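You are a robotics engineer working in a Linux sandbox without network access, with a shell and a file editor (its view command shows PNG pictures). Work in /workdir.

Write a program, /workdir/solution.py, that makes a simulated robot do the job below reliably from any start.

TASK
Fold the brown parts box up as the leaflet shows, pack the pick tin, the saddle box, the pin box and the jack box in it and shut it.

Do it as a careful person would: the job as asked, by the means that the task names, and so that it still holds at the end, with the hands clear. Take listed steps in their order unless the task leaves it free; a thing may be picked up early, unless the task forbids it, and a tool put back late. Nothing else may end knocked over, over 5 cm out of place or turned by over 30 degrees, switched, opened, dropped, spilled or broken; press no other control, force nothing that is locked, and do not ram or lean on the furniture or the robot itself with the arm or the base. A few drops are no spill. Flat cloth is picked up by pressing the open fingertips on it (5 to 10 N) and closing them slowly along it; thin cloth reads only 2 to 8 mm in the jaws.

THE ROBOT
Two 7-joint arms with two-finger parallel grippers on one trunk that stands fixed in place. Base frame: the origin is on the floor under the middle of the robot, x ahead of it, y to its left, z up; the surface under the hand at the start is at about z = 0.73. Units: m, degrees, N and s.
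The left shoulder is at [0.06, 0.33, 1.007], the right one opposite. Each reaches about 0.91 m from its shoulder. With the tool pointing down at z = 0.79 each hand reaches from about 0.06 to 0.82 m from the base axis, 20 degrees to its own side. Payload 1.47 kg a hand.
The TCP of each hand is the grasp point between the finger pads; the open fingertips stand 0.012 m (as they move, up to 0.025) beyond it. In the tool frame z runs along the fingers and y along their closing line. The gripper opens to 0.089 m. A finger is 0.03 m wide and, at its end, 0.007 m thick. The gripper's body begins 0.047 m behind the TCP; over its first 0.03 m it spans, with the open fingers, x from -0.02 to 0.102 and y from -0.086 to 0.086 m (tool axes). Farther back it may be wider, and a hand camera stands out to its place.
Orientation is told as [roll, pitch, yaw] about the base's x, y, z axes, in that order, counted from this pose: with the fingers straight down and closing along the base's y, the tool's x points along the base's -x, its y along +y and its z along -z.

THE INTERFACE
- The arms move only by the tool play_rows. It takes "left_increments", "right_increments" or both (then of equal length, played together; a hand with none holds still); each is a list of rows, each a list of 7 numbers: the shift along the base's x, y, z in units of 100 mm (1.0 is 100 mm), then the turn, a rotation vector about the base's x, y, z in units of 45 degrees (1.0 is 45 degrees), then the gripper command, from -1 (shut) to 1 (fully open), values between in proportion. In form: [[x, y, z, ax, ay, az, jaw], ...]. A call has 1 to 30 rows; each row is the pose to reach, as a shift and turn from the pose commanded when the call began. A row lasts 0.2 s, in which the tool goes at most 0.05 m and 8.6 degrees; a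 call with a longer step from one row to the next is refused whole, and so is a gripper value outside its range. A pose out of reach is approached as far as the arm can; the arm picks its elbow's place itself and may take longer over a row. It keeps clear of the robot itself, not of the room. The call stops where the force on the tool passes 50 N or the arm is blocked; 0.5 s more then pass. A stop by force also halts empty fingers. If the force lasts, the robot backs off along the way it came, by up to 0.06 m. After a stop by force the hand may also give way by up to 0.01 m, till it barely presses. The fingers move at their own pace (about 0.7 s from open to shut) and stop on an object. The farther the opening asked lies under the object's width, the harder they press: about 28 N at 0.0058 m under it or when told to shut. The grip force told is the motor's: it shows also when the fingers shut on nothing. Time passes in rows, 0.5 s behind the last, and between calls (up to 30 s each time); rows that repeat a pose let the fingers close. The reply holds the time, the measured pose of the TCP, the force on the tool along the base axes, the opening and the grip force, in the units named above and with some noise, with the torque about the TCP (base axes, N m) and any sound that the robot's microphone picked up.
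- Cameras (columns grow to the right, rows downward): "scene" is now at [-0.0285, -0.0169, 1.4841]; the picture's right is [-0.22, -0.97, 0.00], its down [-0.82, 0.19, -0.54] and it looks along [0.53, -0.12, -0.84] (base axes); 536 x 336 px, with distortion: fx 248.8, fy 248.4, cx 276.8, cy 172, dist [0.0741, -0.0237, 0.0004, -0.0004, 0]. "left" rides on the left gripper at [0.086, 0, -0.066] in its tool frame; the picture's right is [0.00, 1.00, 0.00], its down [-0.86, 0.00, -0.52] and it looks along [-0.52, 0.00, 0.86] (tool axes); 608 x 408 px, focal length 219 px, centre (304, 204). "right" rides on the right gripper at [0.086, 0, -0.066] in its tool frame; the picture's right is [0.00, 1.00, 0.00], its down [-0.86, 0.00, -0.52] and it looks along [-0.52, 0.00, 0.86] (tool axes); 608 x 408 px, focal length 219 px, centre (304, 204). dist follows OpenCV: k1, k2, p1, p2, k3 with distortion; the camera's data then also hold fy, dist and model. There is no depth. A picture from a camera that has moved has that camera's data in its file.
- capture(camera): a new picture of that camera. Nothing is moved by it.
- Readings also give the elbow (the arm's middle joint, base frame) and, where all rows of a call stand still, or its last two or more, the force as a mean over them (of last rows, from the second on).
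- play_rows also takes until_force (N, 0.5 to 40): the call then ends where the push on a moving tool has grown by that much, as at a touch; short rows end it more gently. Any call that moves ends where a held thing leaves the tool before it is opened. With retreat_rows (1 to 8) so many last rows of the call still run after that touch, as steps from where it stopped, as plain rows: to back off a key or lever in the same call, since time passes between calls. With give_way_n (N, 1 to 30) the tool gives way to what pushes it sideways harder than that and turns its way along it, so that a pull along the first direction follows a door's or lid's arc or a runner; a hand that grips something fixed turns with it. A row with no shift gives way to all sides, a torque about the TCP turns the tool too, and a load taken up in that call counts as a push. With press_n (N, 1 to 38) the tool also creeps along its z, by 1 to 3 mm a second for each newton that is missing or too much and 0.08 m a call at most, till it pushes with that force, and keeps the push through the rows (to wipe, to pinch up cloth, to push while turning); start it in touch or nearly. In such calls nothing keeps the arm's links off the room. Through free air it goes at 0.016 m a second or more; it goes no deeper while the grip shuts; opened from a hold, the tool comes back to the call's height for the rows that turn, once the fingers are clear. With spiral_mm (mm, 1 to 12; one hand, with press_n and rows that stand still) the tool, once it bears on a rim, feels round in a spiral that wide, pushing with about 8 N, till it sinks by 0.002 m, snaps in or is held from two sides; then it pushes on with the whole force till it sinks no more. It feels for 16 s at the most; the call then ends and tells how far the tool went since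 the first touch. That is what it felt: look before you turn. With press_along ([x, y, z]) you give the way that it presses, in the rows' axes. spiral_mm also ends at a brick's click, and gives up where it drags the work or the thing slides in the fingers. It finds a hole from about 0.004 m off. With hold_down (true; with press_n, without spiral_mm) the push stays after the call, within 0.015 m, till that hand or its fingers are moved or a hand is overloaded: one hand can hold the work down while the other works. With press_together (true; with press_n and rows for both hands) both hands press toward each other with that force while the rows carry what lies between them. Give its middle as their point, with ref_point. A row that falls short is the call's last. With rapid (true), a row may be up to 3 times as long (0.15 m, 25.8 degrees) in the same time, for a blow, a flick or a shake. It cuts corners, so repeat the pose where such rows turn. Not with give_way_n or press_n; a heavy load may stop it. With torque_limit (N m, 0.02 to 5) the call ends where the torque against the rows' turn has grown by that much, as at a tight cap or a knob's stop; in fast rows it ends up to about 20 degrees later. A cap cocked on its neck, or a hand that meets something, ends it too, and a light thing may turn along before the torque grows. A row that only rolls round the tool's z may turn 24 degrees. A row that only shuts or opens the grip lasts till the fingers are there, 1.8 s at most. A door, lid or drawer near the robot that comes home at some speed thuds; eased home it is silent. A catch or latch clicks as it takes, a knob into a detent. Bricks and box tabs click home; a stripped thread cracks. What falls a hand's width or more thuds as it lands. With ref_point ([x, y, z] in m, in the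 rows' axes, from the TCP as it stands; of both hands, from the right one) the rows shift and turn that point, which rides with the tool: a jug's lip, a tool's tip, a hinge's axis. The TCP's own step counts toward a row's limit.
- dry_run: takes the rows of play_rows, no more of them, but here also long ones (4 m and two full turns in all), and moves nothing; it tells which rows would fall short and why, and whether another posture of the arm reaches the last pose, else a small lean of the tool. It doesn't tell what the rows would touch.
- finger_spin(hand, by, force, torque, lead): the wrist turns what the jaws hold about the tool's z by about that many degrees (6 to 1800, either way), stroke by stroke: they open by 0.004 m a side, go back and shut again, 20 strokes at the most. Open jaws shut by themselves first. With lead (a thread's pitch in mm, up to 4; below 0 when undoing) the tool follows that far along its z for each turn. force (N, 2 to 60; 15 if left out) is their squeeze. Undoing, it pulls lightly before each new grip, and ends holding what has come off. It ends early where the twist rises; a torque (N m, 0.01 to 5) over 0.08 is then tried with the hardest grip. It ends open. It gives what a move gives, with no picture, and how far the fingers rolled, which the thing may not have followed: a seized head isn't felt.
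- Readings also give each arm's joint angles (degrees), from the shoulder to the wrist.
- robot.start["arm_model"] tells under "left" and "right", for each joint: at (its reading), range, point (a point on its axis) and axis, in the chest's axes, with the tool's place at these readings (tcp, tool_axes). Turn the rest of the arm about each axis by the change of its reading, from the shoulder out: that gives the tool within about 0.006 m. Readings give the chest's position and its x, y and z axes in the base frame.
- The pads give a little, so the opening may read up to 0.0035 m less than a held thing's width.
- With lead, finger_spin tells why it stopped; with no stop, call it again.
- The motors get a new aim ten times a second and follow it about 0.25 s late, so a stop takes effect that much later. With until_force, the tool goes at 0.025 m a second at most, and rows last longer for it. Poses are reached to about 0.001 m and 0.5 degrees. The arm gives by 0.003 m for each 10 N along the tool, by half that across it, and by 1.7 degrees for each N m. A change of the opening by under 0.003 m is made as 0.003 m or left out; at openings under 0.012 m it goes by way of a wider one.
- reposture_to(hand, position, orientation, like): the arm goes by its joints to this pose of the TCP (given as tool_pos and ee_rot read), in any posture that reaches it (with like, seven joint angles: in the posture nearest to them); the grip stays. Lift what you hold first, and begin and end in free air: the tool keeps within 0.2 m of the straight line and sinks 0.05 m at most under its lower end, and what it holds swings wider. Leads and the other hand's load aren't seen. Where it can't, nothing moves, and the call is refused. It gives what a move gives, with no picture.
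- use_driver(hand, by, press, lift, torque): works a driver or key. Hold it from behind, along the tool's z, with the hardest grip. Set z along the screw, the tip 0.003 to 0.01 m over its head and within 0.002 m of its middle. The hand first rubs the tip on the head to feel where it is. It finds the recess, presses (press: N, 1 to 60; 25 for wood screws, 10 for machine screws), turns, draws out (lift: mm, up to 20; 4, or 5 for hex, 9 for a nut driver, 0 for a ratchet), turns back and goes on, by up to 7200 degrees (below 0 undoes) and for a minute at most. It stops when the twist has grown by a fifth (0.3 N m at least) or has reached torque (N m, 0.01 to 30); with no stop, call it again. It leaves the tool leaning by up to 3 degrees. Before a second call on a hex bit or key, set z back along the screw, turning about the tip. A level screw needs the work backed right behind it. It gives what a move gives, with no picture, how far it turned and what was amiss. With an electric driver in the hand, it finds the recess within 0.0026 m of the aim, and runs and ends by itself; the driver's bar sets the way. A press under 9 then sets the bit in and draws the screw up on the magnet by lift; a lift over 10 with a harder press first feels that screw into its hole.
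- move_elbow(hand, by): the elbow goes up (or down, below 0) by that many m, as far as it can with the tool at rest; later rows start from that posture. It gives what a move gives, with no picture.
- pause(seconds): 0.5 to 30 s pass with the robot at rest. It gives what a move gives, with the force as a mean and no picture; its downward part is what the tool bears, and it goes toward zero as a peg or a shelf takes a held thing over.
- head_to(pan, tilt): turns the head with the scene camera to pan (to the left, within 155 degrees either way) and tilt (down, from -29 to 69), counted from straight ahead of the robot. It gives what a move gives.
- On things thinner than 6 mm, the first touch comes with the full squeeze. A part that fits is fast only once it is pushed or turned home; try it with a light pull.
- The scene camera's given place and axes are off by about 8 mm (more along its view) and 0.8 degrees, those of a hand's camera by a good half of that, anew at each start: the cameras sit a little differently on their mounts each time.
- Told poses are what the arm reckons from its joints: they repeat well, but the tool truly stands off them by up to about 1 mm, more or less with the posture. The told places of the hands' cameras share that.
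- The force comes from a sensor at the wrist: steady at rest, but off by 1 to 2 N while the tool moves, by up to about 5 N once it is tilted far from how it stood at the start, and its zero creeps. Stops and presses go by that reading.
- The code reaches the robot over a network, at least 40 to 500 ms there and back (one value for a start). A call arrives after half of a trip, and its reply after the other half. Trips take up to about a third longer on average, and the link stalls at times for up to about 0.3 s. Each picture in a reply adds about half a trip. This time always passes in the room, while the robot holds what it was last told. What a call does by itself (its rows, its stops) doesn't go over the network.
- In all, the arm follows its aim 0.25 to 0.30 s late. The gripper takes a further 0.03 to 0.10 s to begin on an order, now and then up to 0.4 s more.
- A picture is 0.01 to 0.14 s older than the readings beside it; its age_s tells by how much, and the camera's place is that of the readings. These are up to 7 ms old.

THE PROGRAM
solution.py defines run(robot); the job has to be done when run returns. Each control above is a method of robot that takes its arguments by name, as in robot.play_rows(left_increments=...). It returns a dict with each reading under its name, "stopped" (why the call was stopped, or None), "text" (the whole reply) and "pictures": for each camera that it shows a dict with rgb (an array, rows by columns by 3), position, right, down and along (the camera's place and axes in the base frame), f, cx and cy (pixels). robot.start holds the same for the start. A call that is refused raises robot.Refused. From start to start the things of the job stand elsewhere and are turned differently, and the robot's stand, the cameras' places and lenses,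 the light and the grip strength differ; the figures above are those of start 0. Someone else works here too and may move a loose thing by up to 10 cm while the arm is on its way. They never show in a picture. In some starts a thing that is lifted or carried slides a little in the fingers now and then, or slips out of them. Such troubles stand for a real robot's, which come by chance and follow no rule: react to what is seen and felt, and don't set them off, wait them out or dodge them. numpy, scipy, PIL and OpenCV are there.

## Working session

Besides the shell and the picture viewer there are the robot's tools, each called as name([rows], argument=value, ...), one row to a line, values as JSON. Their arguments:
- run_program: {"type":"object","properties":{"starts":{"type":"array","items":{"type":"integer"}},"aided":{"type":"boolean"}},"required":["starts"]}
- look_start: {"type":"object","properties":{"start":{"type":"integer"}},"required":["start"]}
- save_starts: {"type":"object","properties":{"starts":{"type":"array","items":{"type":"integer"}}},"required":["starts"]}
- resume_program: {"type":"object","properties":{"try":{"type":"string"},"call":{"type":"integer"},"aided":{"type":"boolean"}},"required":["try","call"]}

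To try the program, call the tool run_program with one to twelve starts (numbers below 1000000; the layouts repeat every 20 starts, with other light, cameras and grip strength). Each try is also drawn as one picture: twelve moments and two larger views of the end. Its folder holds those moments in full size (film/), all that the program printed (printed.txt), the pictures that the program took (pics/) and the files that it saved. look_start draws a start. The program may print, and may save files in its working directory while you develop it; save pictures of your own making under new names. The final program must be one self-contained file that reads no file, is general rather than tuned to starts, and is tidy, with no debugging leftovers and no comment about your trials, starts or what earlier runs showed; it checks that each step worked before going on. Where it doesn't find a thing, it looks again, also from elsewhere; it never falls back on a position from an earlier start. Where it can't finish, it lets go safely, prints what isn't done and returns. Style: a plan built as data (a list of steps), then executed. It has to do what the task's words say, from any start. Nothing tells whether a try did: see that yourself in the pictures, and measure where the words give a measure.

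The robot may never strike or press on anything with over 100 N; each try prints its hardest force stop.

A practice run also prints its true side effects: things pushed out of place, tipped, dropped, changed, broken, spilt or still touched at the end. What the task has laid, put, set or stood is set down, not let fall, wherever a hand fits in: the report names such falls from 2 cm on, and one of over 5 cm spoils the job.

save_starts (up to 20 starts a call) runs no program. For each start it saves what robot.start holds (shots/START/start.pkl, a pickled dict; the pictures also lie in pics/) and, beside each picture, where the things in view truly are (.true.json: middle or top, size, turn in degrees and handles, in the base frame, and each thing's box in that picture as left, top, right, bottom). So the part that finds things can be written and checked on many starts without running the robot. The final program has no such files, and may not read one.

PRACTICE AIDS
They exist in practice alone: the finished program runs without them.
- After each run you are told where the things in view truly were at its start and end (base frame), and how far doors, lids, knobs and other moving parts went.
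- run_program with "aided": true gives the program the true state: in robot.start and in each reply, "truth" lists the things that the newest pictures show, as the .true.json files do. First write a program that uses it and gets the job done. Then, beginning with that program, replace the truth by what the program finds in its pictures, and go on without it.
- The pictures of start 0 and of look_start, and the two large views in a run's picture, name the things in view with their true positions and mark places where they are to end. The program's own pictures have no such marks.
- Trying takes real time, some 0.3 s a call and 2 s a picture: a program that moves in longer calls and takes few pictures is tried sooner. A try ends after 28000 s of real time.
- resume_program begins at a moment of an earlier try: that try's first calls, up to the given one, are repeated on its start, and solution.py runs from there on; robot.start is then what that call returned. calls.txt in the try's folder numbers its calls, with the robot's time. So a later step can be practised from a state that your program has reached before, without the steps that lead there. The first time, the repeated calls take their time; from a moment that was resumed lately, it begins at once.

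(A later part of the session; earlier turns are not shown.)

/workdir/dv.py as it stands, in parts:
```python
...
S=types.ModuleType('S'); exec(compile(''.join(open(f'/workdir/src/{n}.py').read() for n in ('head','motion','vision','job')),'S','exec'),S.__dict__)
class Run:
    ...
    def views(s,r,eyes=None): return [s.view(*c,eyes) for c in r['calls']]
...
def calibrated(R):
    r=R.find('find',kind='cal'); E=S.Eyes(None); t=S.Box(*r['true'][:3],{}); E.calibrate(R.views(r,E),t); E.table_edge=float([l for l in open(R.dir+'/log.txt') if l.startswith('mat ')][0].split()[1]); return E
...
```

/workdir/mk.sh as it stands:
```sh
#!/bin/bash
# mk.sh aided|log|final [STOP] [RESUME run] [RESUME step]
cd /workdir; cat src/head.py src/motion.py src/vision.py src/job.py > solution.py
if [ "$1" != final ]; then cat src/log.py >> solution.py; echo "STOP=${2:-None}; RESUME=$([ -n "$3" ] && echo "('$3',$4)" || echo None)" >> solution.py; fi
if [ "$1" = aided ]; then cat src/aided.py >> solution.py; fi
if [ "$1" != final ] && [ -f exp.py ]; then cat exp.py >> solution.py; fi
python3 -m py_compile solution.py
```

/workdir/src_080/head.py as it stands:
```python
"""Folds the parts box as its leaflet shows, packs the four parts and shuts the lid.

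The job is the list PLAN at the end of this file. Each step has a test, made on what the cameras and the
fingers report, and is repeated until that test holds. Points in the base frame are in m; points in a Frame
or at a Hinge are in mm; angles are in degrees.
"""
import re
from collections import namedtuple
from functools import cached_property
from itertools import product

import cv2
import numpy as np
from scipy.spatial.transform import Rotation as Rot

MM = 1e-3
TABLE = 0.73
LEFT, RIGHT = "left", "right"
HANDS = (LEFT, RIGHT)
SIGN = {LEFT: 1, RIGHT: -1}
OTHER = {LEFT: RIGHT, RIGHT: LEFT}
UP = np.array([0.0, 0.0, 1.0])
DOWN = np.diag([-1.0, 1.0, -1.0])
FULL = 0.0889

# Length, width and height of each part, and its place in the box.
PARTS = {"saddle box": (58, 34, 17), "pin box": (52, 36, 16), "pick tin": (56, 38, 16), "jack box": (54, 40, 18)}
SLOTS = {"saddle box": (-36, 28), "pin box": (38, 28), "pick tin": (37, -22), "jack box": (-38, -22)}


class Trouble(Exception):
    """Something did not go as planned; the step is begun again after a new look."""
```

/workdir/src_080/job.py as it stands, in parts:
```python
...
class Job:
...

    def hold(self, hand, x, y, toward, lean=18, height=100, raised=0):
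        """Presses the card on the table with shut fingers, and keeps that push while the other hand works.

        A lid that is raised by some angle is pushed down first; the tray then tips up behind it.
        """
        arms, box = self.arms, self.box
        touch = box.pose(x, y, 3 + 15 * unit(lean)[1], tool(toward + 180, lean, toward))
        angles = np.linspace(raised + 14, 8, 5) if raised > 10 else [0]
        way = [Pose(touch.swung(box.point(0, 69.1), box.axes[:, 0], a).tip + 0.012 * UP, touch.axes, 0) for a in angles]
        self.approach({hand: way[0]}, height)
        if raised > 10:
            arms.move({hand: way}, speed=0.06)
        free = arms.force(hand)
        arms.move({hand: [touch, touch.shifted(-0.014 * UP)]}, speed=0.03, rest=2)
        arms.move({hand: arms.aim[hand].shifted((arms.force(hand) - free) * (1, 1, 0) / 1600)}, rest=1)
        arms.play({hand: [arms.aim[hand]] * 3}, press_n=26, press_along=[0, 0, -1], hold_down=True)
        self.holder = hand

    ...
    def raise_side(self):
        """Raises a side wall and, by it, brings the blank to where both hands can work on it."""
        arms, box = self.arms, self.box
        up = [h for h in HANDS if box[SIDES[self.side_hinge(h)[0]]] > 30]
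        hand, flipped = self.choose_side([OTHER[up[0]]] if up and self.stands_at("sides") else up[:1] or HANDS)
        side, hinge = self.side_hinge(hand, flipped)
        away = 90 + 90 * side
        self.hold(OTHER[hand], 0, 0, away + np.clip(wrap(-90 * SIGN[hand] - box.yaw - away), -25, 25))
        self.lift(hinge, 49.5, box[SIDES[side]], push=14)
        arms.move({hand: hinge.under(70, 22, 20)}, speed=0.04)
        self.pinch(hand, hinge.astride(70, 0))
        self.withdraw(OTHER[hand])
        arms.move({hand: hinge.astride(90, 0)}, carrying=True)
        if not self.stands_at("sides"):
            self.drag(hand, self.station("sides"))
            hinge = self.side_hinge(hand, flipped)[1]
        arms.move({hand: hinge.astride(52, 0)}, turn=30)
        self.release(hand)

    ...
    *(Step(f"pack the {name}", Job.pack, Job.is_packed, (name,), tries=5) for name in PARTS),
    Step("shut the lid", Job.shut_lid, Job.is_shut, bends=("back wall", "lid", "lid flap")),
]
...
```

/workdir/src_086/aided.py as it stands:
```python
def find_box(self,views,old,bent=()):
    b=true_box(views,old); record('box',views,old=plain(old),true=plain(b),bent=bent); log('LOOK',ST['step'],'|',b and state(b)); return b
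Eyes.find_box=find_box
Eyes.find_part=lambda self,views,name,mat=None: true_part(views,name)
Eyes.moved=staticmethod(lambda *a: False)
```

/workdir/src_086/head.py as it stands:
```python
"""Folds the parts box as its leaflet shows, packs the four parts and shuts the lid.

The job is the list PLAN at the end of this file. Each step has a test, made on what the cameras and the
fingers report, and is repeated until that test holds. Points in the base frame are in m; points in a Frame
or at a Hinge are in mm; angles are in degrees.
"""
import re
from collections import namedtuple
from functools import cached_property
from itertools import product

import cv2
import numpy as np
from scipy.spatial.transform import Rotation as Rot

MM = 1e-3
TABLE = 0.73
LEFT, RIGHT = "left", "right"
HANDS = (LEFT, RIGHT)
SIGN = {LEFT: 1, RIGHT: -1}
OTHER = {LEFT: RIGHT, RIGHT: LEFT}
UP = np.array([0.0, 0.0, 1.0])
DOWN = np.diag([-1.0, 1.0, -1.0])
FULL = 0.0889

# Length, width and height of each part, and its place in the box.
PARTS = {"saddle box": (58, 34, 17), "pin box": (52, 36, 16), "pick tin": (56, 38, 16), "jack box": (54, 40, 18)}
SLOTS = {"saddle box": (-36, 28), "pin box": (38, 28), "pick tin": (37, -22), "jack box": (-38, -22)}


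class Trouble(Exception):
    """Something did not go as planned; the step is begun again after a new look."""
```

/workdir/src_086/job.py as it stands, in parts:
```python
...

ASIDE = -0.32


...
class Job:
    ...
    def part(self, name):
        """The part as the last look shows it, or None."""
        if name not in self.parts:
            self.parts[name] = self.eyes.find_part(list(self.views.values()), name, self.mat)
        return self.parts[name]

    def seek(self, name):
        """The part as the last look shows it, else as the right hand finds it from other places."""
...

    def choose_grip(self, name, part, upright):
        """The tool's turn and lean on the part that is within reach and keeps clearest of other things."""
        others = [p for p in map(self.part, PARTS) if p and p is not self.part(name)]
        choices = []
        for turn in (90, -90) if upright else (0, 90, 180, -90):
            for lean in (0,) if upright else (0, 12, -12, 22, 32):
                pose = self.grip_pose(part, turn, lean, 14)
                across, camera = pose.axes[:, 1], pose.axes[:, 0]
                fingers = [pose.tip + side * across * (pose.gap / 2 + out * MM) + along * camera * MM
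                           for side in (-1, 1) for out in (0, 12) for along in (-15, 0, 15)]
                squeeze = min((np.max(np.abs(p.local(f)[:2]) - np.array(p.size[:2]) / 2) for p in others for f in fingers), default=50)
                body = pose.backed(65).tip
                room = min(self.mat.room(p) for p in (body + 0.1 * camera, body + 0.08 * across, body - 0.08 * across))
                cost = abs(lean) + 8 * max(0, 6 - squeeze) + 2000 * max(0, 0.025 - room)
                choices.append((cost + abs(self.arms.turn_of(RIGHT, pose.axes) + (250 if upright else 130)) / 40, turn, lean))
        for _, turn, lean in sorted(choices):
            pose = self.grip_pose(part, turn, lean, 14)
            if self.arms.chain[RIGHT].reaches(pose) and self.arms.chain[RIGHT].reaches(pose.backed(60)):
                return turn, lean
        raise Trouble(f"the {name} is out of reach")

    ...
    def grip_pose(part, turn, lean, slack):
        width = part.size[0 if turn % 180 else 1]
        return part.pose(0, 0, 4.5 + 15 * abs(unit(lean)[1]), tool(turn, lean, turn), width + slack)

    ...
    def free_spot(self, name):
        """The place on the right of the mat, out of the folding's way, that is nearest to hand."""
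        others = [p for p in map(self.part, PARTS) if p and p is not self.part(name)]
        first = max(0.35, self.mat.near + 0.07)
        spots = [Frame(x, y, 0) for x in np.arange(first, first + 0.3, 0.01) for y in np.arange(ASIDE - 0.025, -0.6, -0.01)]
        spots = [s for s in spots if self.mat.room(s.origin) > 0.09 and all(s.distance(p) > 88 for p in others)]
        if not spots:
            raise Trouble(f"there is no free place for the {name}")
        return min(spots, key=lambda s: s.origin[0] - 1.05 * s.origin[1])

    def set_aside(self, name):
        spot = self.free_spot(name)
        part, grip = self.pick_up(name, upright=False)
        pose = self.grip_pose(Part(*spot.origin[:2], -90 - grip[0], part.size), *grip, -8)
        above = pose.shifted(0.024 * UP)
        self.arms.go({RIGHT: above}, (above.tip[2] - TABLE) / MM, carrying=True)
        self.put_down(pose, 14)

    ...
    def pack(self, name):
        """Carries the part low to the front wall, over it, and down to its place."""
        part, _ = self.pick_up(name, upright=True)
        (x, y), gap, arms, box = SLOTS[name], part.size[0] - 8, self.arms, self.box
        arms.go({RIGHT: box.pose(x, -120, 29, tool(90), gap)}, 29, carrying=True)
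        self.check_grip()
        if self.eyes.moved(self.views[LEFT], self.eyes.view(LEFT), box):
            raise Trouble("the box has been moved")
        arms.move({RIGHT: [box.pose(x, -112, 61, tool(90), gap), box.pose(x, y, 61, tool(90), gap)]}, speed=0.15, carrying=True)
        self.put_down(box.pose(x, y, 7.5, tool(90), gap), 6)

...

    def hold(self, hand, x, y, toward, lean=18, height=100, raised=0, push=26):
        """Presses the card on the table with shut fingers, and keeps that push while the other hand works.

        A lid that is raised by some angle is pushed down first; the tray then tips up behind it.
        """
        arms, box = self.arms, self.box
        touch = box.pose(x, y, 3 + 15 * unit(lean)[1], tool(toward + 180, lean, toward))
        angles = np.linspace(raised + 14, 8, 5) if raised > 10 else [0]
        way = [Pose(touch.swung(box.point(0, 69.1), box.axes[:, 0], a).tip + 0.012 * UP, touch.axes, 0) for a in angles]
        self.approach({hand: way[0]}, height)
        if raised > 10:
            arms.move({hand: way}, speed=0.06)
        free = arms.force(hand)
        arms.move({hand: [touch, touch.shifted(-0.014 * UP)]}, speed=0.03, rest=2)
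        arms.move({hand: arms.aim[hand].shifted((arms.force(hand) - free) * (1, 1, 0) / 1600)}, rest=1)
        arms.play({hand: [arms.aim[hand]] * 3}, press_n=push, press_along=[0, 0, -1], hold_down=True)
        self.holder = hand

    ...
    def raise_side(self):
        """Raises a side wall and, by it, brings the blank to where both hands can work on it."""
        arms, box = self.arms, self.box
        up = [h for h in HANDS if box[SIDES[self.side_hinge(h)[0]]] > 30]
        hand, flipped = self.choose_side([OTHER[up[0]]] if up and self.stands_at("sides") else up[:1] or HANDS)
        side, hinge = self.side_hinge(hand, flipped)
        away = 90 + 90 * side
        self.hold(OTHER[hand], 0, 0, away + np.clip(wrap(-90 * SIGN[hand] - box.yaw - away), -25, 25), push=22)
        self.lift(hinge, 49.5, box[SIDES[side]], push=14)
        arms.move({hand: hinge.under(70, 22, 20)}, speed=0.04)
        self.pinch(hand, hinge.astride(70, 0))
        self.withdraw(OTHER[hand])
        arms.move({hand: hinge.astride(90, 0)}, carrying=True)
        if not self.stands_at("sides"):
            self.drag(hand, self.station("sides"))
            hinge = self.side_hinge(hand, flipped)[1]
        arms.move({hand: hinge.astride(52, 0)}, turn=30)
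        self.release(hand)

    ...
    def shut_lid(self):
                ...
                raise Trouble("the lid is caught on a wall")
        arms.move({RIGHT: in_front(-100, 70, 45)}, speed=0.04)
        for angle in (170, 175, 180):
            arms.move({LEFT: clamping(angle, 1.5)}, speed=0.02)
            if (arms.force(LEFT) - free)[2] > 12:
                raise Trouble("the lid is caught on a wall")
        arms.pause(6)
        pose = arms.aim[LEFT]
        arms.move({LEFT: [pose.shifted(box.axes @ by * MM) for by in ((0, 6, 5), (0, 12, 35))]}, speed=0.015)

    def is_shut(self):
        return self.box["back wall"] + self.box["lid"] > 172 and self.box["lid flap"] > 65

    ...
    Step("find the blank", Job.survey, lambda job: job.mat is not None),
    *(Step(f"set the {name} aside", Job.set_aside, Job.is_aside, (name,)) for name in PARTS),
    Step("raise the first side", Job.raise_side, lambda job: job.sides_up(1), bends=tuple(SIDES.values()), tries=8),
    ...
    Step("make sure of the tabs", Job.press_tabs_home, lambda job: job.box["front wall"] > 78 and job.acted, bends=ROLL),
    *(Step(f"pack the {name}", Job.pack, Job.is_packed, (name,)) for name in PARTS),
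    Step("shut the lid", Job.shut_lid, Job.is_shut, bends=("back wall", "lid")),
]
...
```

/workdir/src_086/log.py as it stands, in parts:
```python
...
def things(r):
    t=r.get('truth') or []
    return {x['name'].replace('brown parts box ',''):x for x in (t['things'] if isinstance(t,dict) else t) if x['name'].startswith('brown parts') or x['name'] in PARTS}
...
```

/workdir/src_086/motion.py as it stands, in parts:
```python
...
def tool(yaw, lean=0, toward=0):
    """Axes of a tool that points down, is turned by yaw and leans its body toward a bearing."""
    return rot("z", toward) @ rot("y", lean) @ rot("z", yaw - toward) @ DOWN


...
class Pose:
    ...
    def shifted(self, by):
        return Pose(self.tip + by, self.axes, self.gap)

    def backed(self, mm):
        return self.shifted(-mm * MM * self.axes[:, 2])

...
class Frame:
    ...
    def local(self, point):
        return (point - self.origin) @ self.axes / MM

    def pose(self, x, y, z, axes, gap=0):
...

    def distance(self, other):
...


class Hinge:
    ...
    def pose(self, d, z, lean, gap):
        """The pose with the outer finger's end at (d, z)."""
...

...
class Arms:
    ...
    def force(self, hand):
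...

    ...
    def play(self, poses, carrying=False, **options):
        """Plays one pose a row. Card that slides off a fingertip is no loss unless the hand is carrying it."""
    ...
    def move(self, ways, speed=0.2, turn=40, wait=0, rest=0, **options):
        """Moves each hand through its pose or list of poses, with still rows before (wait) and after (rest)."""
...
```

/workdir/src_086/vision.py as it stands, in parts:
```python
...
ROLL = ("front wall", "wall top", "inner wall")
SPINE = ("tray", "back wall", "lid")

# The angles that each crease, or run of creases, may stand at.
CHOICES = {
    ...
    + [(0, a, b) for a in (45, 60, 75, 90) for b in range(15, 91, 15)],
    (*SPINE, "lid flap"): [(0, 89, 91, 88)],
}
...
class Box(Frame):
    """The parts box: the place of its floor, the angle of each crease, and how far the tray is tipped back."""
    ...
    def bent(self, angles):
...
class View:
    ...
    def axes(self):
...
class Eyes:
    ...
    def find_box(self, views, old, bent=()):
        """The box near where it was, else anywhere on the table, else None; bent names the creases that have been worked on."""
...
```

```bash
cd /workdir && sed -n 250,485p src/vision.py; cat dv.py
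```

```text
class Mat:
    """The free part of the green mat: its near edge, its far end at the leaflet, and the room round each place."""

    STEP, X, Y = 0.005, np.arange(0.1, 1.0, 0.005), np.arange(-0.7, 0.6, 0.005)

    def __init__(self, views, box, parts):
        grid = np.stack(np.meshgrid(self.X, self.Y, [TABLE], indexing="ij"), -1)[:, :, 0]
        mat = np.any([v.sample(v.mat, v.project(grid)) > 0.5 for v in views], axis=0)
        mat = cv2.morphologyEx(mat.astype(np.uint8), cv2.MORPH_OPEN, np.ones((5, 5), np.uint8)) > 0
        middle = np.abs(self.Y + 0.2) < 0.2
        self.near = self.X[np.argmax(mat[:, middle].mean(axis=1) > 0.3)]
        local = box.local(grid)
        free = mat | (grid[..., 0] < self.near + 0.02) | ((np.abs(local[..., 0]) < 150) & (np.abs(local[..., 1] - 56) < 245))
        for part in parts:
            free |= np.linalg.norm(grid[..., :2] - part.origin[:2] - (0.007, 0), axis=2) < 0.055
        taken = cv2.morphologyEx((~free).astype(np.uint8), cv2.MORPH_OPEN, np.ones((9, 9), np.uint8))
        self.distances = cv2.distanceTransform(1 - taken, cv2.DIST_L2, 5) * self.STEP
        ahead = taken[:, np.abs(self.Y - 0.02) < 0.2].any(axis=1) & (self.X > self.near + 0.3)
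        self.far = self.X[np.argmax(ahead)] if ahead.any() else self.X[-1]

    def room(self, points):
        """The distance (m) from each point to the nearest thing that stands on or beside the mat."""
        cells = np.round((points[..., :2] - (self.X[0], self.Y[0])) / self.STEP).astype(int).clip(0, np.array(self.distances.shape) - 1)
        return self.distances[cells[..., 0], cells[..., 1]]


class Evidence:
    """A thinned set of the views' pixels round the box, against which a shape of the box is rated."""

    def __init__(self, views, box, on_wood):
        self.samples = []
        for view in views:
            stride = 2 if view.camera == "scene" else 4
            rows, columns = np.mgrid[:view.rgb.shape[0]:stride, :view.rgb.shape[1]:stride].reshape(2, -1)
            rays, toward = view.rays(np.c_[columns, rows]), box.point(0, 55, 40) - view.position
            near = np.linalg.norm(np.cross(rays, toward), axis=1) < 0.27 * np.linalg.norm(rays, axis=1)
            beside = cv2.dilate(view.card.astype(np.uint8), np.ones((31, 31))) > 0
            card, plain, light, beside = (image[rows, columns] for image in (view.card, view.plain, view.light, beside))
            sparse = (rows + columns) % (4 * stride) == 0
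            keep = near & (card | plain) & (beside | sparse) & ~on_wood(view, rays)
            self.samples.append((view.position, rays[keep], card[keep], light[keep]))

    def misfit(self, box):
        """The count of pixels that contradict this shape, by their colour or by an uneven shade within a panel."""
        total = 0
        for eye, rays, card, light in self.samples:
            panels = box.hit(eye, rays)
            total += np.sum((panels >= 0) != card)
            panels, light = panels[card & (panels >= 0)], light[card & (panels >= 0)]
            shade = np.bincount(panels, light) / np.maximum(np.bincount(panels), 1)
            total += 0.6 * np.minimum(((light - shade[panels]) / 0.3) ** 2, 1).sum()
        return total

    def likeliest(self, box, bent):
        """The box with each crease at the angle that fits best; those in bent are changed more readily."""
        misfit = self.misfit(box)
        for names in sorted(CHOICES, key=lambda names: -np.isin(names, bent).mean()):
            shapes = [box.bent(dict(zip(names, angles))) for angles in CHOICES[names]]
            misfits = [self.misfit(shape) for shape in shapes]
            if misfit - min(misfits) > (12 if set(names) & set(bent) else 40):
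                box, misfit = shapes[np.argmin(misfits)], min(misfits)
        return box


def adjust(residuals, values, belief, spread):
    """Robust least squares, from the values on, with each held to a belief within its spread."""
    for _ in range(2):
        errors, step = residuals(values), np.zeros(len(values))
        slopes = np.array([(residuals(values + 0.02 * change) - errors) / 0.02 for change in np.eye(len(values))])
        for scale in (4, 2, 1, 0.7, 0.7):
            weighted = slopes / (1 + ((errors + step @ slopes) / scale) ** 2)
            step = -np.linalg.solve(weighted @ slopes.T + np.diag(spread ** -2.0), weighted @ errors + (values - belief) / spread ** 2)
        values = values + step
    return values


class Eyes:
    def __init__(self, robot):
        self.robot, self.mounts = robot, {camera: np.zeros(6) for camera in ("scene", *HANDS)}
        self.table_edge = -1.0

    def on_wood(self, view, rays):
        """Whether these rays end on the table's near edge, which has the card's colour."""
        return np.abs(view.ground(rays)[:, 0] - self.table_edge + 0.015) < 0.027

    def view(self, camera):
        return View(camera, self.robot.capture(camera=camera)["pictures"][camera], self.mounts[camera])

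    def fit(self, views, box, spreads, give=0.35, reaches=(9, 5, 2.5)):
        """Draws the box's outline onto the card's edges, by its place, the creases in spreads and the cameras' mounts.

        Returns the share of the outline that then lies on an edge, and the box.
        """
        def unpack(values):
            mounts = dict(zip(self.mounts, values[3 + len(spreads):].reshape(-1, 6)))
            for view in views:
                view.mount = mounts[view.camera]
            return Box(*values[:2] * MM, wrap(values[2]), {**box.angles, **dict(zip(spreads, values[3:]))})

        def residuals(values):
            shape = unpack(values)
            return np.concatenate([np.sum((view.project(shape.placed(panels, rim)) - pixels) * normals, axis=1)
                                   for view, panels, rim, pixels, normals in matches])

        values = belief = np.concatenate([box.origin[:2] / MM, [box.yaw], [box[name] for name in spreads], *self.mounts.values()])
        spread = np.r_[50, 50, 20, list(spreads.values()), give * np.tile([4, 4, 4, 0.4, 0.4, 0.4], len(self.mounts))]
        for reach in reaches:
            matches, count = [], 0
            for view in views:
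                panels, rim, pixels, normals = unpack(values).contour(view)
                if len(pixels):
                    offsets, clear = view.edges(view.card, pixels, normals, reach)
                    behind = view.sample(view.light, (pixels + (offsets[:, None] + 3) * normals)[None])[0]
                    telling = (behind > -0.8) & ~self.on_wood(view, view.rays(pixels))
                    use, count = clear & telling, count + telling.sum()
                    matches.append((view, panels[use], rim[use], (pixels + offsets[:, None] * normals)[use], normals[use]))
            if sum(len(match[1]) for match in matches) < 30:
                return 0, box
            values = adjust(residuals, values, belief, spread)
        return np.sum(np.abs(residuals(values)) < 1) / count, unpack(values)

    @staticmethod
    def search(views, box, unknown):
        """The likeliest places of a box of this shape anywhere on the table, leaving out the panels that are unknown."""
        step, span, rise = 0.008, 40, 0.02
        xs, ys = np.arange(0.2 - span * step, 0.85 + span * step, step), np.arange(-0.4 - span * step, 0.5 + span * step, step)
        known = ~np.isin(BLANK.face_panel, [NAMES.index(name) for name in unknown if name not in SPINE])
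        points = Box(0, 0, 0, box.angles).placed(BLANK.face_panel[known], BLANK.face[known])[::2]
        levels = np.round((points[:, 2] - TABLE) / rise).astype(int).clip(0)
        grids = [np.stack(np.meshgrid(xs, ys, [TABLE + 0.002 + level * rise], indexing="ij"), -1)[:, :, 0] for level in range(levels.max() + 1)]
        votes = [sum(v.sample(v.card - 2.0 * v.mat, v.project(grid)) for v in views) for grid in grids]
        found = []
        for yaw in range(-180, 180, 6):
            cells = np.round((points @ rot("z", yaw).T)[:, :2] / step).astype(int) + span
            total = sum(votes[level][i:i + len(xs) - 2 * span, j:j + len(ys) - 2 * span] for level, (i, j) in zip(levels, cells))
            i, j = np.unravel_index(total.argmax(), total.shape)
            found.append((total[i, j], Box(xs[i + span], ys[j + span], yaw, box.angles)))
        best = []
        for _, place in sorted(found, key=lambda f: -f[0]):
            if all(abs(wrap(place.yaw - other.yaw)) > 25 for other in best):
                best.append(place)
        return best[:4]

    def fit_creases(self, views, box, bent):
        spreads = {name: 12.0 if name in bent and name != "inner wall" else 2.0 for name in NAMES}
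        spreads.update(dict.fromkeys(SPINE, 12.0) if box.tipped else {"tray": 0.1})
        return self.fit(views, box, spreads)

    def shape(self, views, box, bent):
        """Tries the creases at all their angles and fits the place and the angles closely, in turns; returns what fit does."""
        evidence = Evidence(views, box, self.on_wood)
        share, box = self.fit_creases(views, evidence.likeliest(box, bent), bent)
        for _ in range(2):
            better = evidence.likeliest(box, bent)
            if better is box:
                break
            share, box = self.fit_creases(views, better, bent)
        return share, box

    def find_box(self, views, old, bent=()):
        """The box near where it was, else anywhere on the table, else None; bent names the creases that have been worked on."""
        if old is None:
            found = [self.fit(views, place, {}, 2, (14, 9, 5, 2.5)) for place in self.search(views, Box(0, 0, 0, {}), ())]
        else:
            found = [self.shape(views, old, bent)]
            if found[0][0] < 0.8:
                shapes = [old]
                if old["back wall"] > 20 or "back wall" in bent:
                    shapes += [old.bent(dict(zip(SPINE, angles))) for angles in ((0, 43, 8), (43, 43, 8), (0, 89, 91))]
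                places = [self.fit(views, place, {}) for shape in shapes for place in self.search(views, shape, bent)]
                found += [self.shape(views, place, bent) for _, place in sorted(places, key=lambda f: -f[0])[:2]]
        share, box = max(found, key=lambda f: f[0])
        return self.fit(views, box, {}, 0.35 if old else 2, (2.5,))[1] if share > 0.6 else None

    def calibrate(self, views, box):
        """Finds how the cameras sit on their mounts, from views of the flat blank from several sides."""
        share, box = self.fit(views, box, {}, 1.5, (14, 10, 6, 3, 2))
        if share < 0.7:
            raise Trouble("the views of the blank do not agree")
        self.mounts = {view.camera: view.mount for view in views}
        return box

    @staticmethod
    def fit_part(views, name, place):
        """The pose near a place at which the part's outline has the most contrast; returns that contrast (0 to 1) too."""
        rounding = (2, 2, 1) if name == "pick tin" else 0
        part = Part(*place[:2], 0, np.subtract(PARTS[name], rounding))
        masks = [cv2.GaussianBlur(view.coloured(name).astype(np.float32), (0, 0), 0.8) for view in views]
        for step, count, turns, filling in ((2.0, 10, range(0, 180, 6), 0.4), (0.7, 5, range(-6, 7), 0)):
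            shifts, found = np.array(list(product(*[range(-count, count + 1)] * 2, [0]))) * step * MM, []
            for turn in turns:
                trial, total = Part(*part.origin[:2], part.yaw + turn, part.size), 0
                for view, mask in zip(views, masks):
                    points, normals = trial.contour(view)
                    pixels, reach = view.project(points + shifts[:, None]), max(1, 1.3 * step * view.scale(place))
                    inner, outer = (view.sample(view.rgb, pixels + k * normals) for k in (-reach, reach))
                    contrast = np.linalg.norm(inner - outer, axis=2) / (np.linalg.norm(inner + outer, axis=2) + 40)
                    spilt = np.maximum(*(view.sample(mask, pixels + k * normals) for k in (reach + 1.5, reach + 4)))
                    worth = contrast / (contrast + 0.06) * (1 - spilt) + filling * view.sample(mask, pixels - (reach + 0.5) * normals)
                    total += np.mean(worth * view.shows(pixels, 3), axis=1) / len(views)
                found.append((total.max(), Part(*(trial.origin + shifts[total.argmax()])[:2], trial.yaw, part.size)))
            share, part = max(found, key=lambda f: f[0])
        return share, Part(*part.origin[:2], part.yaw, PARTS[name])

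    def find_part(self, views, name, mat=None):
        """A part by its colour, with mat or card round it, and by its outline; None if it is not in sight."""
        step = 0.003
        grid = np.stack(np.meshgrid(np.arange(0.15, 0.9, step), np.arange(-0.66, 0.48, step), [TABLE + 0.014], indexing="ij"), -1)[:, :, 0]
        radius = np.hypot(*np.mgrid[-18:19, -18:19]) * step / MM
        middle, ring = (zone / zone.sum() for zone in (radius < 20, (radius > 44) & (radius < 54)))
        spots, ruled_out = [], mat.room(grid) < 0.012 if mat else False
        for view in views:
            pixels = view.project(grid)
            coloured, green, card = (view.sample(mask, pixels) for mask in (view.coloured(name), view.mat, view.card))
            whole = cv2.erode(view.shows(pixels).astype(np.uint8), (radius < 38).astype(np.uint8))
            spots.append(cv2.filter2D(coloured, -1, middle - 2 * ring).clip(0) * whole * (cv2.filter2D(green + card, -1, ring) > 0.35))
            ruled_out |= cv2.filter2D(green, -1, middle) > 0.95
        total, found = sum(spots) * ~ruled_out, []
        for _ in range(2):
            at = np.unravel_index(total.argmax(), total.shape)
            seeing = [view for view, spot in zip(views, spots) if spot[at] > 0.2]
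            if seeing and total[at]:
                contrast, part = self.fit_part(seeing, name, grid[at])
                if contrast > 0.35:
                    found.append((contrast * total[at], part))
            total = total * (np.linalg.norm(grid - grid[at], axis=2) > 0.06)
        return max(found, key=lambda f: f[0])[1] if found else None

    @staticmethod
    def moved(before, now, box):
        """Whether card has given way to mat, or mat to card, between two pictures of the box from one place."""
        changed = ((before.card & now.mat) | (before.mat & now.card)).astype(np.uint8)
        area = cv2.morphologyEx(changed, cv2.MORPH_OPEN, np.ones((2, 2), np.uint8)).sum() / now.scale(box.origin) ** 2
        return area > 1200
"offline helpers"
import sys,pickle,json,glob,types,os,time,numpy as np,cv2
np.set_printoptions(precision=1,suppress=True,linewidth=200)
S=types.ModuleType('S'); exec(compile(''.join(open(f'/workdir/src/{n}.py').read() for n in ('head','motion','vision','job')),'S','exec'),S.__dict__)
class Run:
    def __init__(s,name):
        s.name=name=str(name); s.dir='/workdir/runs/'+name if '_' in name else glob.glob(f'/workdir/runs/{int(name):03d}_*')[0]; s.rec=pickle.load(open(s.dir+'/rec.pkl','rb'))
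        calls=[int(l.split()[0]) for l in open(s.dir+'/calls.txt') if l.split() and l.split()[-1]=='capture']
        files=sorted((f for f in glob.glob(s.dir+'/pics/*.png') if not os.path.basename(f).startswith('000')),key=lambda f:int(os.path.basename(f).split('_')[0]))
        s.files=dict(zip(calls[::-1],files[::-1])); s.cache={}
    def picture(s,call):
        f=s.files[call]; p=json.load(open(f[:-4]+'.json')); p['rgb']=cv2.imread(f)[...,::-1].copy(); return p
    def view(s,call,cam,eyes=None):
        assert s.files[call].endswith(cam+'.png'),(call,cam,s.files[call])
        return S.View(cam,s.picture(call),*([eyes.mounts[cam]] if eyes else []))
    def views(s,r,eyes=None): return [s.view(*c,eyes) for c in r['calls']]
    def find(s,step,kind='box',k=-1): return [r for r in s.rec if r['kind']==kind and r['step'].startswith(step)][k]
def sheet(ims,cols,out='/workdir/v/a.png',size=(608,408)):
    ims=[cv2.resize(i,size,interpolation=cv2.INTER_CUBIC) for i in ims]; ims+=[ims[0]*0]*(-len(ims)%cols)
    cv2.imwrite(out,np.vstack([np.hstack(ims[i:i+cols]) for i in range(0,len(ims),cols)]))
FULL=['074_start9','077_start2','077_start4','077_start6','078_start8','078_start10','078_start15','078_start16','078_start18']
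def draw(v,b,zoom=2,crop=True,size=(640,440)):
    im=cv2.resize(v.rgb[...,::-1].astype(np.uint8),None,fx=4,fy=4,interpolation=cv2.INTER_CUBIC); allp=[]
    for i,p in enumerate(S.PANELS.values()):
        q=v.project(b.placed(np.full(len(p.outline),i),np.c_[p.outline,np.zeros(len(p.outline))])); allp.append(q)
        cv2.polylines(im,[np.int32((np.clip(q,-2e3,2e3)+.5)*4)],True,(255,0,255),2 if v.camera!='scene' else 1,cv2.LINE_AA)
    if crop:
        q=np.concatenate(allp); lo=np.maximum(q.min(0)-20,0).astype(int)*4; hi=(q.max(0)+20).astype(int)*4; im=im[lo[1]:hi[1],lo[0]:hi[0]]
    return cv2.resize(im,size,interpolation=cv2.INTER_AREA)
SH={'left side':'LS','right side':'RS','left front ear':'LFE','right front ear':'RFE','left back ear':'LBE','right back ear':'RBE','front wall':'FW','wall top':'WT','inner wall':'IW','back wall':'BW','lid':'LID','left lid wing':'LW','right lid wing':'RW','lid flap':'FL','tray':'TR'}
def calibrated(R):
    r=R.find('find',kind='cal'); E=S.Eyes(None); t=S.Box(*r['true'][:3],{}); E.calibrate(R.views(r,E),t); E.table_edge=float([l for l in open(R.dir+'/log.txt') if l.startswith('mat ')][0].split()[1]); return E
class Plot:
    def __init__(s,xl,yl,size=(500,400)):
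        s.xl,s.yl,s.size=xl,yl,size; s.im=np.full((size[1],size[0],3),255,np.uint8)
        for x in np.arange(np.ceil(xl[0]*5),xl[1]*5)/5: p=s.at(x,yl[0]); cv2.line(s.im,(p[0],0),(p[0],size[1]),(220,)*3); cv2.putText(s.im,f'{x:.1f}',(p[0]-10,size[1]-4),0,.35,(0,0,0))
        for y in np.arange(np.ceil(yl[0]*5),yl[1]*5)/5: p=s.at(xl[0],y); cv2.line(s.im,(0,p[1]),(size[0],p[1]),(220,)*3); cv2.putText(s.im,f'{y:.1f}',(2,p[1]),0,.35,(0,0,0))
    def at(s,x,y): return int((x-s.xl[0])/(s.xl[1]-s.xl[0])*s.size[0]),int((s.yl[1]-y)/(s.yl[1]-s.yl[0])*s.size[1])
    def plot(s,X,Y,c):
        for x,y in zip(X,Y): cv2.circle(s.im,s.at(x,y),1,{'b':(255,0,0),'r':(0,0,255),'g':(0,160,0),'k':(0,0,0),'m':(255,0,255),'c':(200,200,0),'y':(0,170,255)}[c],-1)
def drawm(v,b,E,size=(950,650)):
    im=cv2.resize(v.rgb[...,::-1].astype(np.uint8),None,fx=4,fy=4,interpolation=cv2.INTER_CUBIC); p,r,px,n=b.contour(v); off,ok=v.edges(v.card,px,n,3)
    for a,nn,o,k in zip(px,n,off,ok):
        cv2.circle(im,tuple(np.int32((a+.5)*4)),2,(255,0,255) if k else (0,0,0),-1)
        if k: cv2.line(im,tuple(np.int32((a+.5)*4)),tuple(np.int32((a+nn*o*5+.5)*4)),(0,255,255),2)
    lo=np.maximum(px.min(0)-12,0).astype(int)*4; hi=(px.max(0)+12).astype(int)*4
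    return cv2.resize(im[lo[1]:hi[1],lo[0]:hi[0]],size,interpolation=cv2.INTER_AREA)
```

```bash
cd /workdir && python3 - <<'EOF'
p='/workdir/src/job.py'; s=open(p).read()
def rep(a,b,n=1):
    global s
    assert s.count(a)==n,(a,s.count(a)); s=s.replace(a,b)
rep(", raised=0, push=26):",", raised=0):")
rep(", -25, 25), push=22)",", -25, 25))")
rep("""        arms.move({hand: [touch, touch.shifted(-0.014 * UP)]}, speed=0.03, rest=2)
        arms.move({hand: arms.aim[hand].shifted((arms.force(hand) - free) * (1, 1, 0) / 1600)}, rest=1)
        arms.play({hand: [arms.aim[hand]] * 3}, press_n=push, press_along=[0, 0, -1], hold_down=True)
""","""        arms.move({hand: [touch, touch.shifted(-0.008 * UP)]}, speed=0.03, rest=2)
        for _ in range(4):
            excess = arms.force(hand) - free - HOLD * UP
            if np.abs(excess).max() < 2.5:
                break
            arms.move({hand: arms.aim[hand].shifted(excess / (2000, 2000, 2400))}, rest=1)
""")
rep("""ASIDE = -0.32
""","""ASIDE = -0.32  # The parts wait to the right of this y while the box is folded.
HOLD = 26      # The push (N) with which one hand keeps the blank from sliding.
""")
rep('''    def choose_grip(self, name, part, upright):
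        """The tool's turn and lean on the part that is within reach and keeps clearest of other things."""
        others = [p for p in map(self.part, PARTS) if p and p is not self.part(name)]
        choices = []
''','''    def others(self, name):
        return [self.part(other) for other in PARTS if other != name and self.part(other)]

    def finger_room(self, name, pose):
        """How far (mm) the open fingers stay from the other parts in this pose."""
        fingers = [pose.tip + pose.axes @ (along * MM, side * (pose.gap / 2 + out * MM), 0)
                   for side in (-1, 1) for out in (0, 12) for along in (-15, 0, 15)]
        return min((np.max(np.abs(p.local(f)[:2]) - np.array(p.size[:2]) / 2) for p in self.others(name) for f in fingers), default=50)

    def choose_grip(self, name, part, upright):
        """The tool's turn and lean on the part that is within reach and keeps clearest of other things."""
        choices = []
''')
rep('''                across, camera = pose.axes[:, 1], pose.axes[:, 0]
                fingers = [pose.tip + side * across * (pose.gap / 2 + out * MM) + along * camera * MM
                           for side in (-1, 1) for out in (0, 12) for along in (-15, 0, 15)]
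                squeeze = min((np.max(np.abs(p.local(f)[:2]) - np.array(p.size[:2]) / 2) for p in others for f in fingers), default=50)
                body = pose.backed(65).tip
''','''                body, across, camera = pose.backed(65).tip, pose.axes[:, 1], pose.axes[:, 0]
''')
rep("8 * max(0, 6 - squeeze)","8 * max(0, 6 - self.finger_room(name, pose))")
rep('''        others = [p for p in map(self.part, PARTS) if p and p is not self.part(name)]
        first = max(''','''        first = max(''')
rep("all(s.distance(p) > 88 for p in others)","all(s.distance(p) > 88 for p in self.others(name))")
rep('''        """Carries the part low to the front wall, over it, and down to its place."""
''','''        """Carries the part low to the front wall, over it, and down to its place; a hemmed-in part is first set free."""
        if self.finger_room(name, self.grip_pose(self.seek(name), 90, 0, 14)) < 2:
            return self.set_aside(name)
''')
rep("[box.pose(x, -112, 61, tool(90), gap), box.pose(x, y, 61, tool(90), gap)]","[box.pose(x, over, 61, tool(90), gap) for over in (-112, -22)]")
rep("""speed=0.015)

    def is_shut""","""speed=0.015)
        self.box = box.bent(SHUT)

    def is_shut""")
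rep('Job.is_shut, bends=("back wall", "lid")','Job.is_shut, bends=("back wall", "lid", "lid flap")')
rep('Job.is_aside, (name,))','Job.is_aside, (name,), tries=8)')
rep('Job.is_packed, (name,))','Job.is_packed, (name,), tries=8)')
open(p,'w').write(s)
p='/workdir/src/vision.py'; s=open(p).read()
rep('''SPINE = ("tray", "back wall", "lid")
''','''SPINE = ("tray", "back wall", "lid")
SHUT = {"tray": 0, "back wall": 89, "lid": 91, "lid flap": 88}
''')
rep('''(*SPINE, "lid flap"): [(0, 89, 91, 88)],''','''tuple(SHUT): [tuple(SHUT.values())],''')
open(p,'w').write(s)
p='/workdir/src/head.py'; s=open(p).read()
rep('''{"saddle box": (58, 34, 17), "pin box": (52, 36, 16), "pick tin": (56, 38, 16), "jack box"''','''{"pick tin": (56, 38, 16), "saddle box": (58, 34, 17), "pin box": (52, 36, 16), "jack box"''')
rep('''{"saddle box": (-36, 28), "pin box": (38, 28), "pick tin": (37, -22), "jack box"''','''{"pick tin": (37, -22), "saddle box": (-36, 28), "pin box": (38, 28), "jack box"''')
open(p,'w').write(s)
EOF
cat > t17.py <<'EOF'
# shut prior: on truly shut and on truly open boxes
from dv import *
for name in sys.argv[1:]:
    R=Run(name); E=calibrated(R); looks=[r for r in R.rec if r['kind']=='box']
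    k=[i for i,r in enumerate(looks) if r['step'].startswith('shut')][0]; old=S.Box(*looks[k]['old']).bent(S.SHUT); out=[]
    for r in (looks[k],looks[k-1]):
        b=E.find_box(R.views(r,E),old,("back wall","lid","lid flap")); out.append(b and [round(b[n]) for n in S.SHUT])
    print(name,out,flush=True)
EOF
export OMP_NUM_THREADS=1 OPENBLAS_NUM_THREADS=1; (python3 t17.py 086_start{22,24,26,28,29,30} > v/a.txt & python3 t17.py 086_start{34,35,36,37,38,45} > v/b.txt; wait); cat v/a.txt v/b.txt
```

```text
086_start22 [[0, 86, 91, 78], [0, 40, 1, 41]]
086_start24 [[0, 85, 93, 71], [0, 40, 2, 40]]
086_start26 [[0, 86, 92, 71], [0, 40, 1, 42]]
086_start28 [[0, 86, 91, 70], [0, 40, 1, 44]]
086_start29 [[0, 89, 92, 65], [0, 41, 0, 43]]
086_start30 [[0, 90, 89, 62], [0, 39, 2, 41]]
086_start34 [[0, 87, 91, 80], [0, 40, 1, 41]]
086_start35 [[0, 90, 90, 61], [0, 40, 0, 42]]
086_start36 [[0, 90, 89, 61], [0, 39, 1, 43]]
086_start37 [[0, 87, 91, 72], [0, 40, 2, 43]]
086_start38 [[0, 87, 91, 68], [0, 39, 0, 40]]
086_start45 [[0, 87, 91, 71], [0, 40, 1, 42]]
```

```bash
cd /workdir && sed -i 's/Job.is_shut, bends=("back wall", "lid", "lid flap")/Job.is_shut, bends=("back wall", "lid")/' src/job.py && sed -i 's/("back wall","lid","lid flap")/("back wall","lid")/' t17.py && export OMP_NUM_THREADS=1 OPENBLAS_NUM_THREADS=1; (python3 t17.py 086_start{22,24,26,28,29,30} > v/a.txt & python3 t17.py 086_start{34,35,36,37,38,45} > v/b.txt; wait); cat v/a.txt v/b.txt; ./mk.sh log
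```

```text
086_start22 [[0, 86, 91, 88], [0, 39, 2, 35]]
086_start24 [[0, 87, 91, 88], [0, 40, 2, 40]]
086_start26 [[0, 86, 92, 88], [0, 38, 4, 36]]
086_start28 [[0, 86, 91, 88], [0, 40, 1, 42]]
086_start29 [[0, 88, 90, 88], [0, 40, 2, 42]]
086_start30 [[0, 86, 91, 88], [0, 38, 4, 36]]
086_start34 [[0, 87, 91, 88], [0, 39, 2, 35]]
086_start35 [[0, 86, 92, 88], [0, 40, 0, 41]]
086_start36 [[0, 86, 92, 88], [0, 39, 3, 40]]
086_start37 [[0, 87, 91, 88], [0, 40, 2, 41]]
086_start38 [[0, 86, 92, 88], [0, 40, -1, 44]]
086_start45 [[0, 87, 91, 88], [0, 40, 1, 41]]
```

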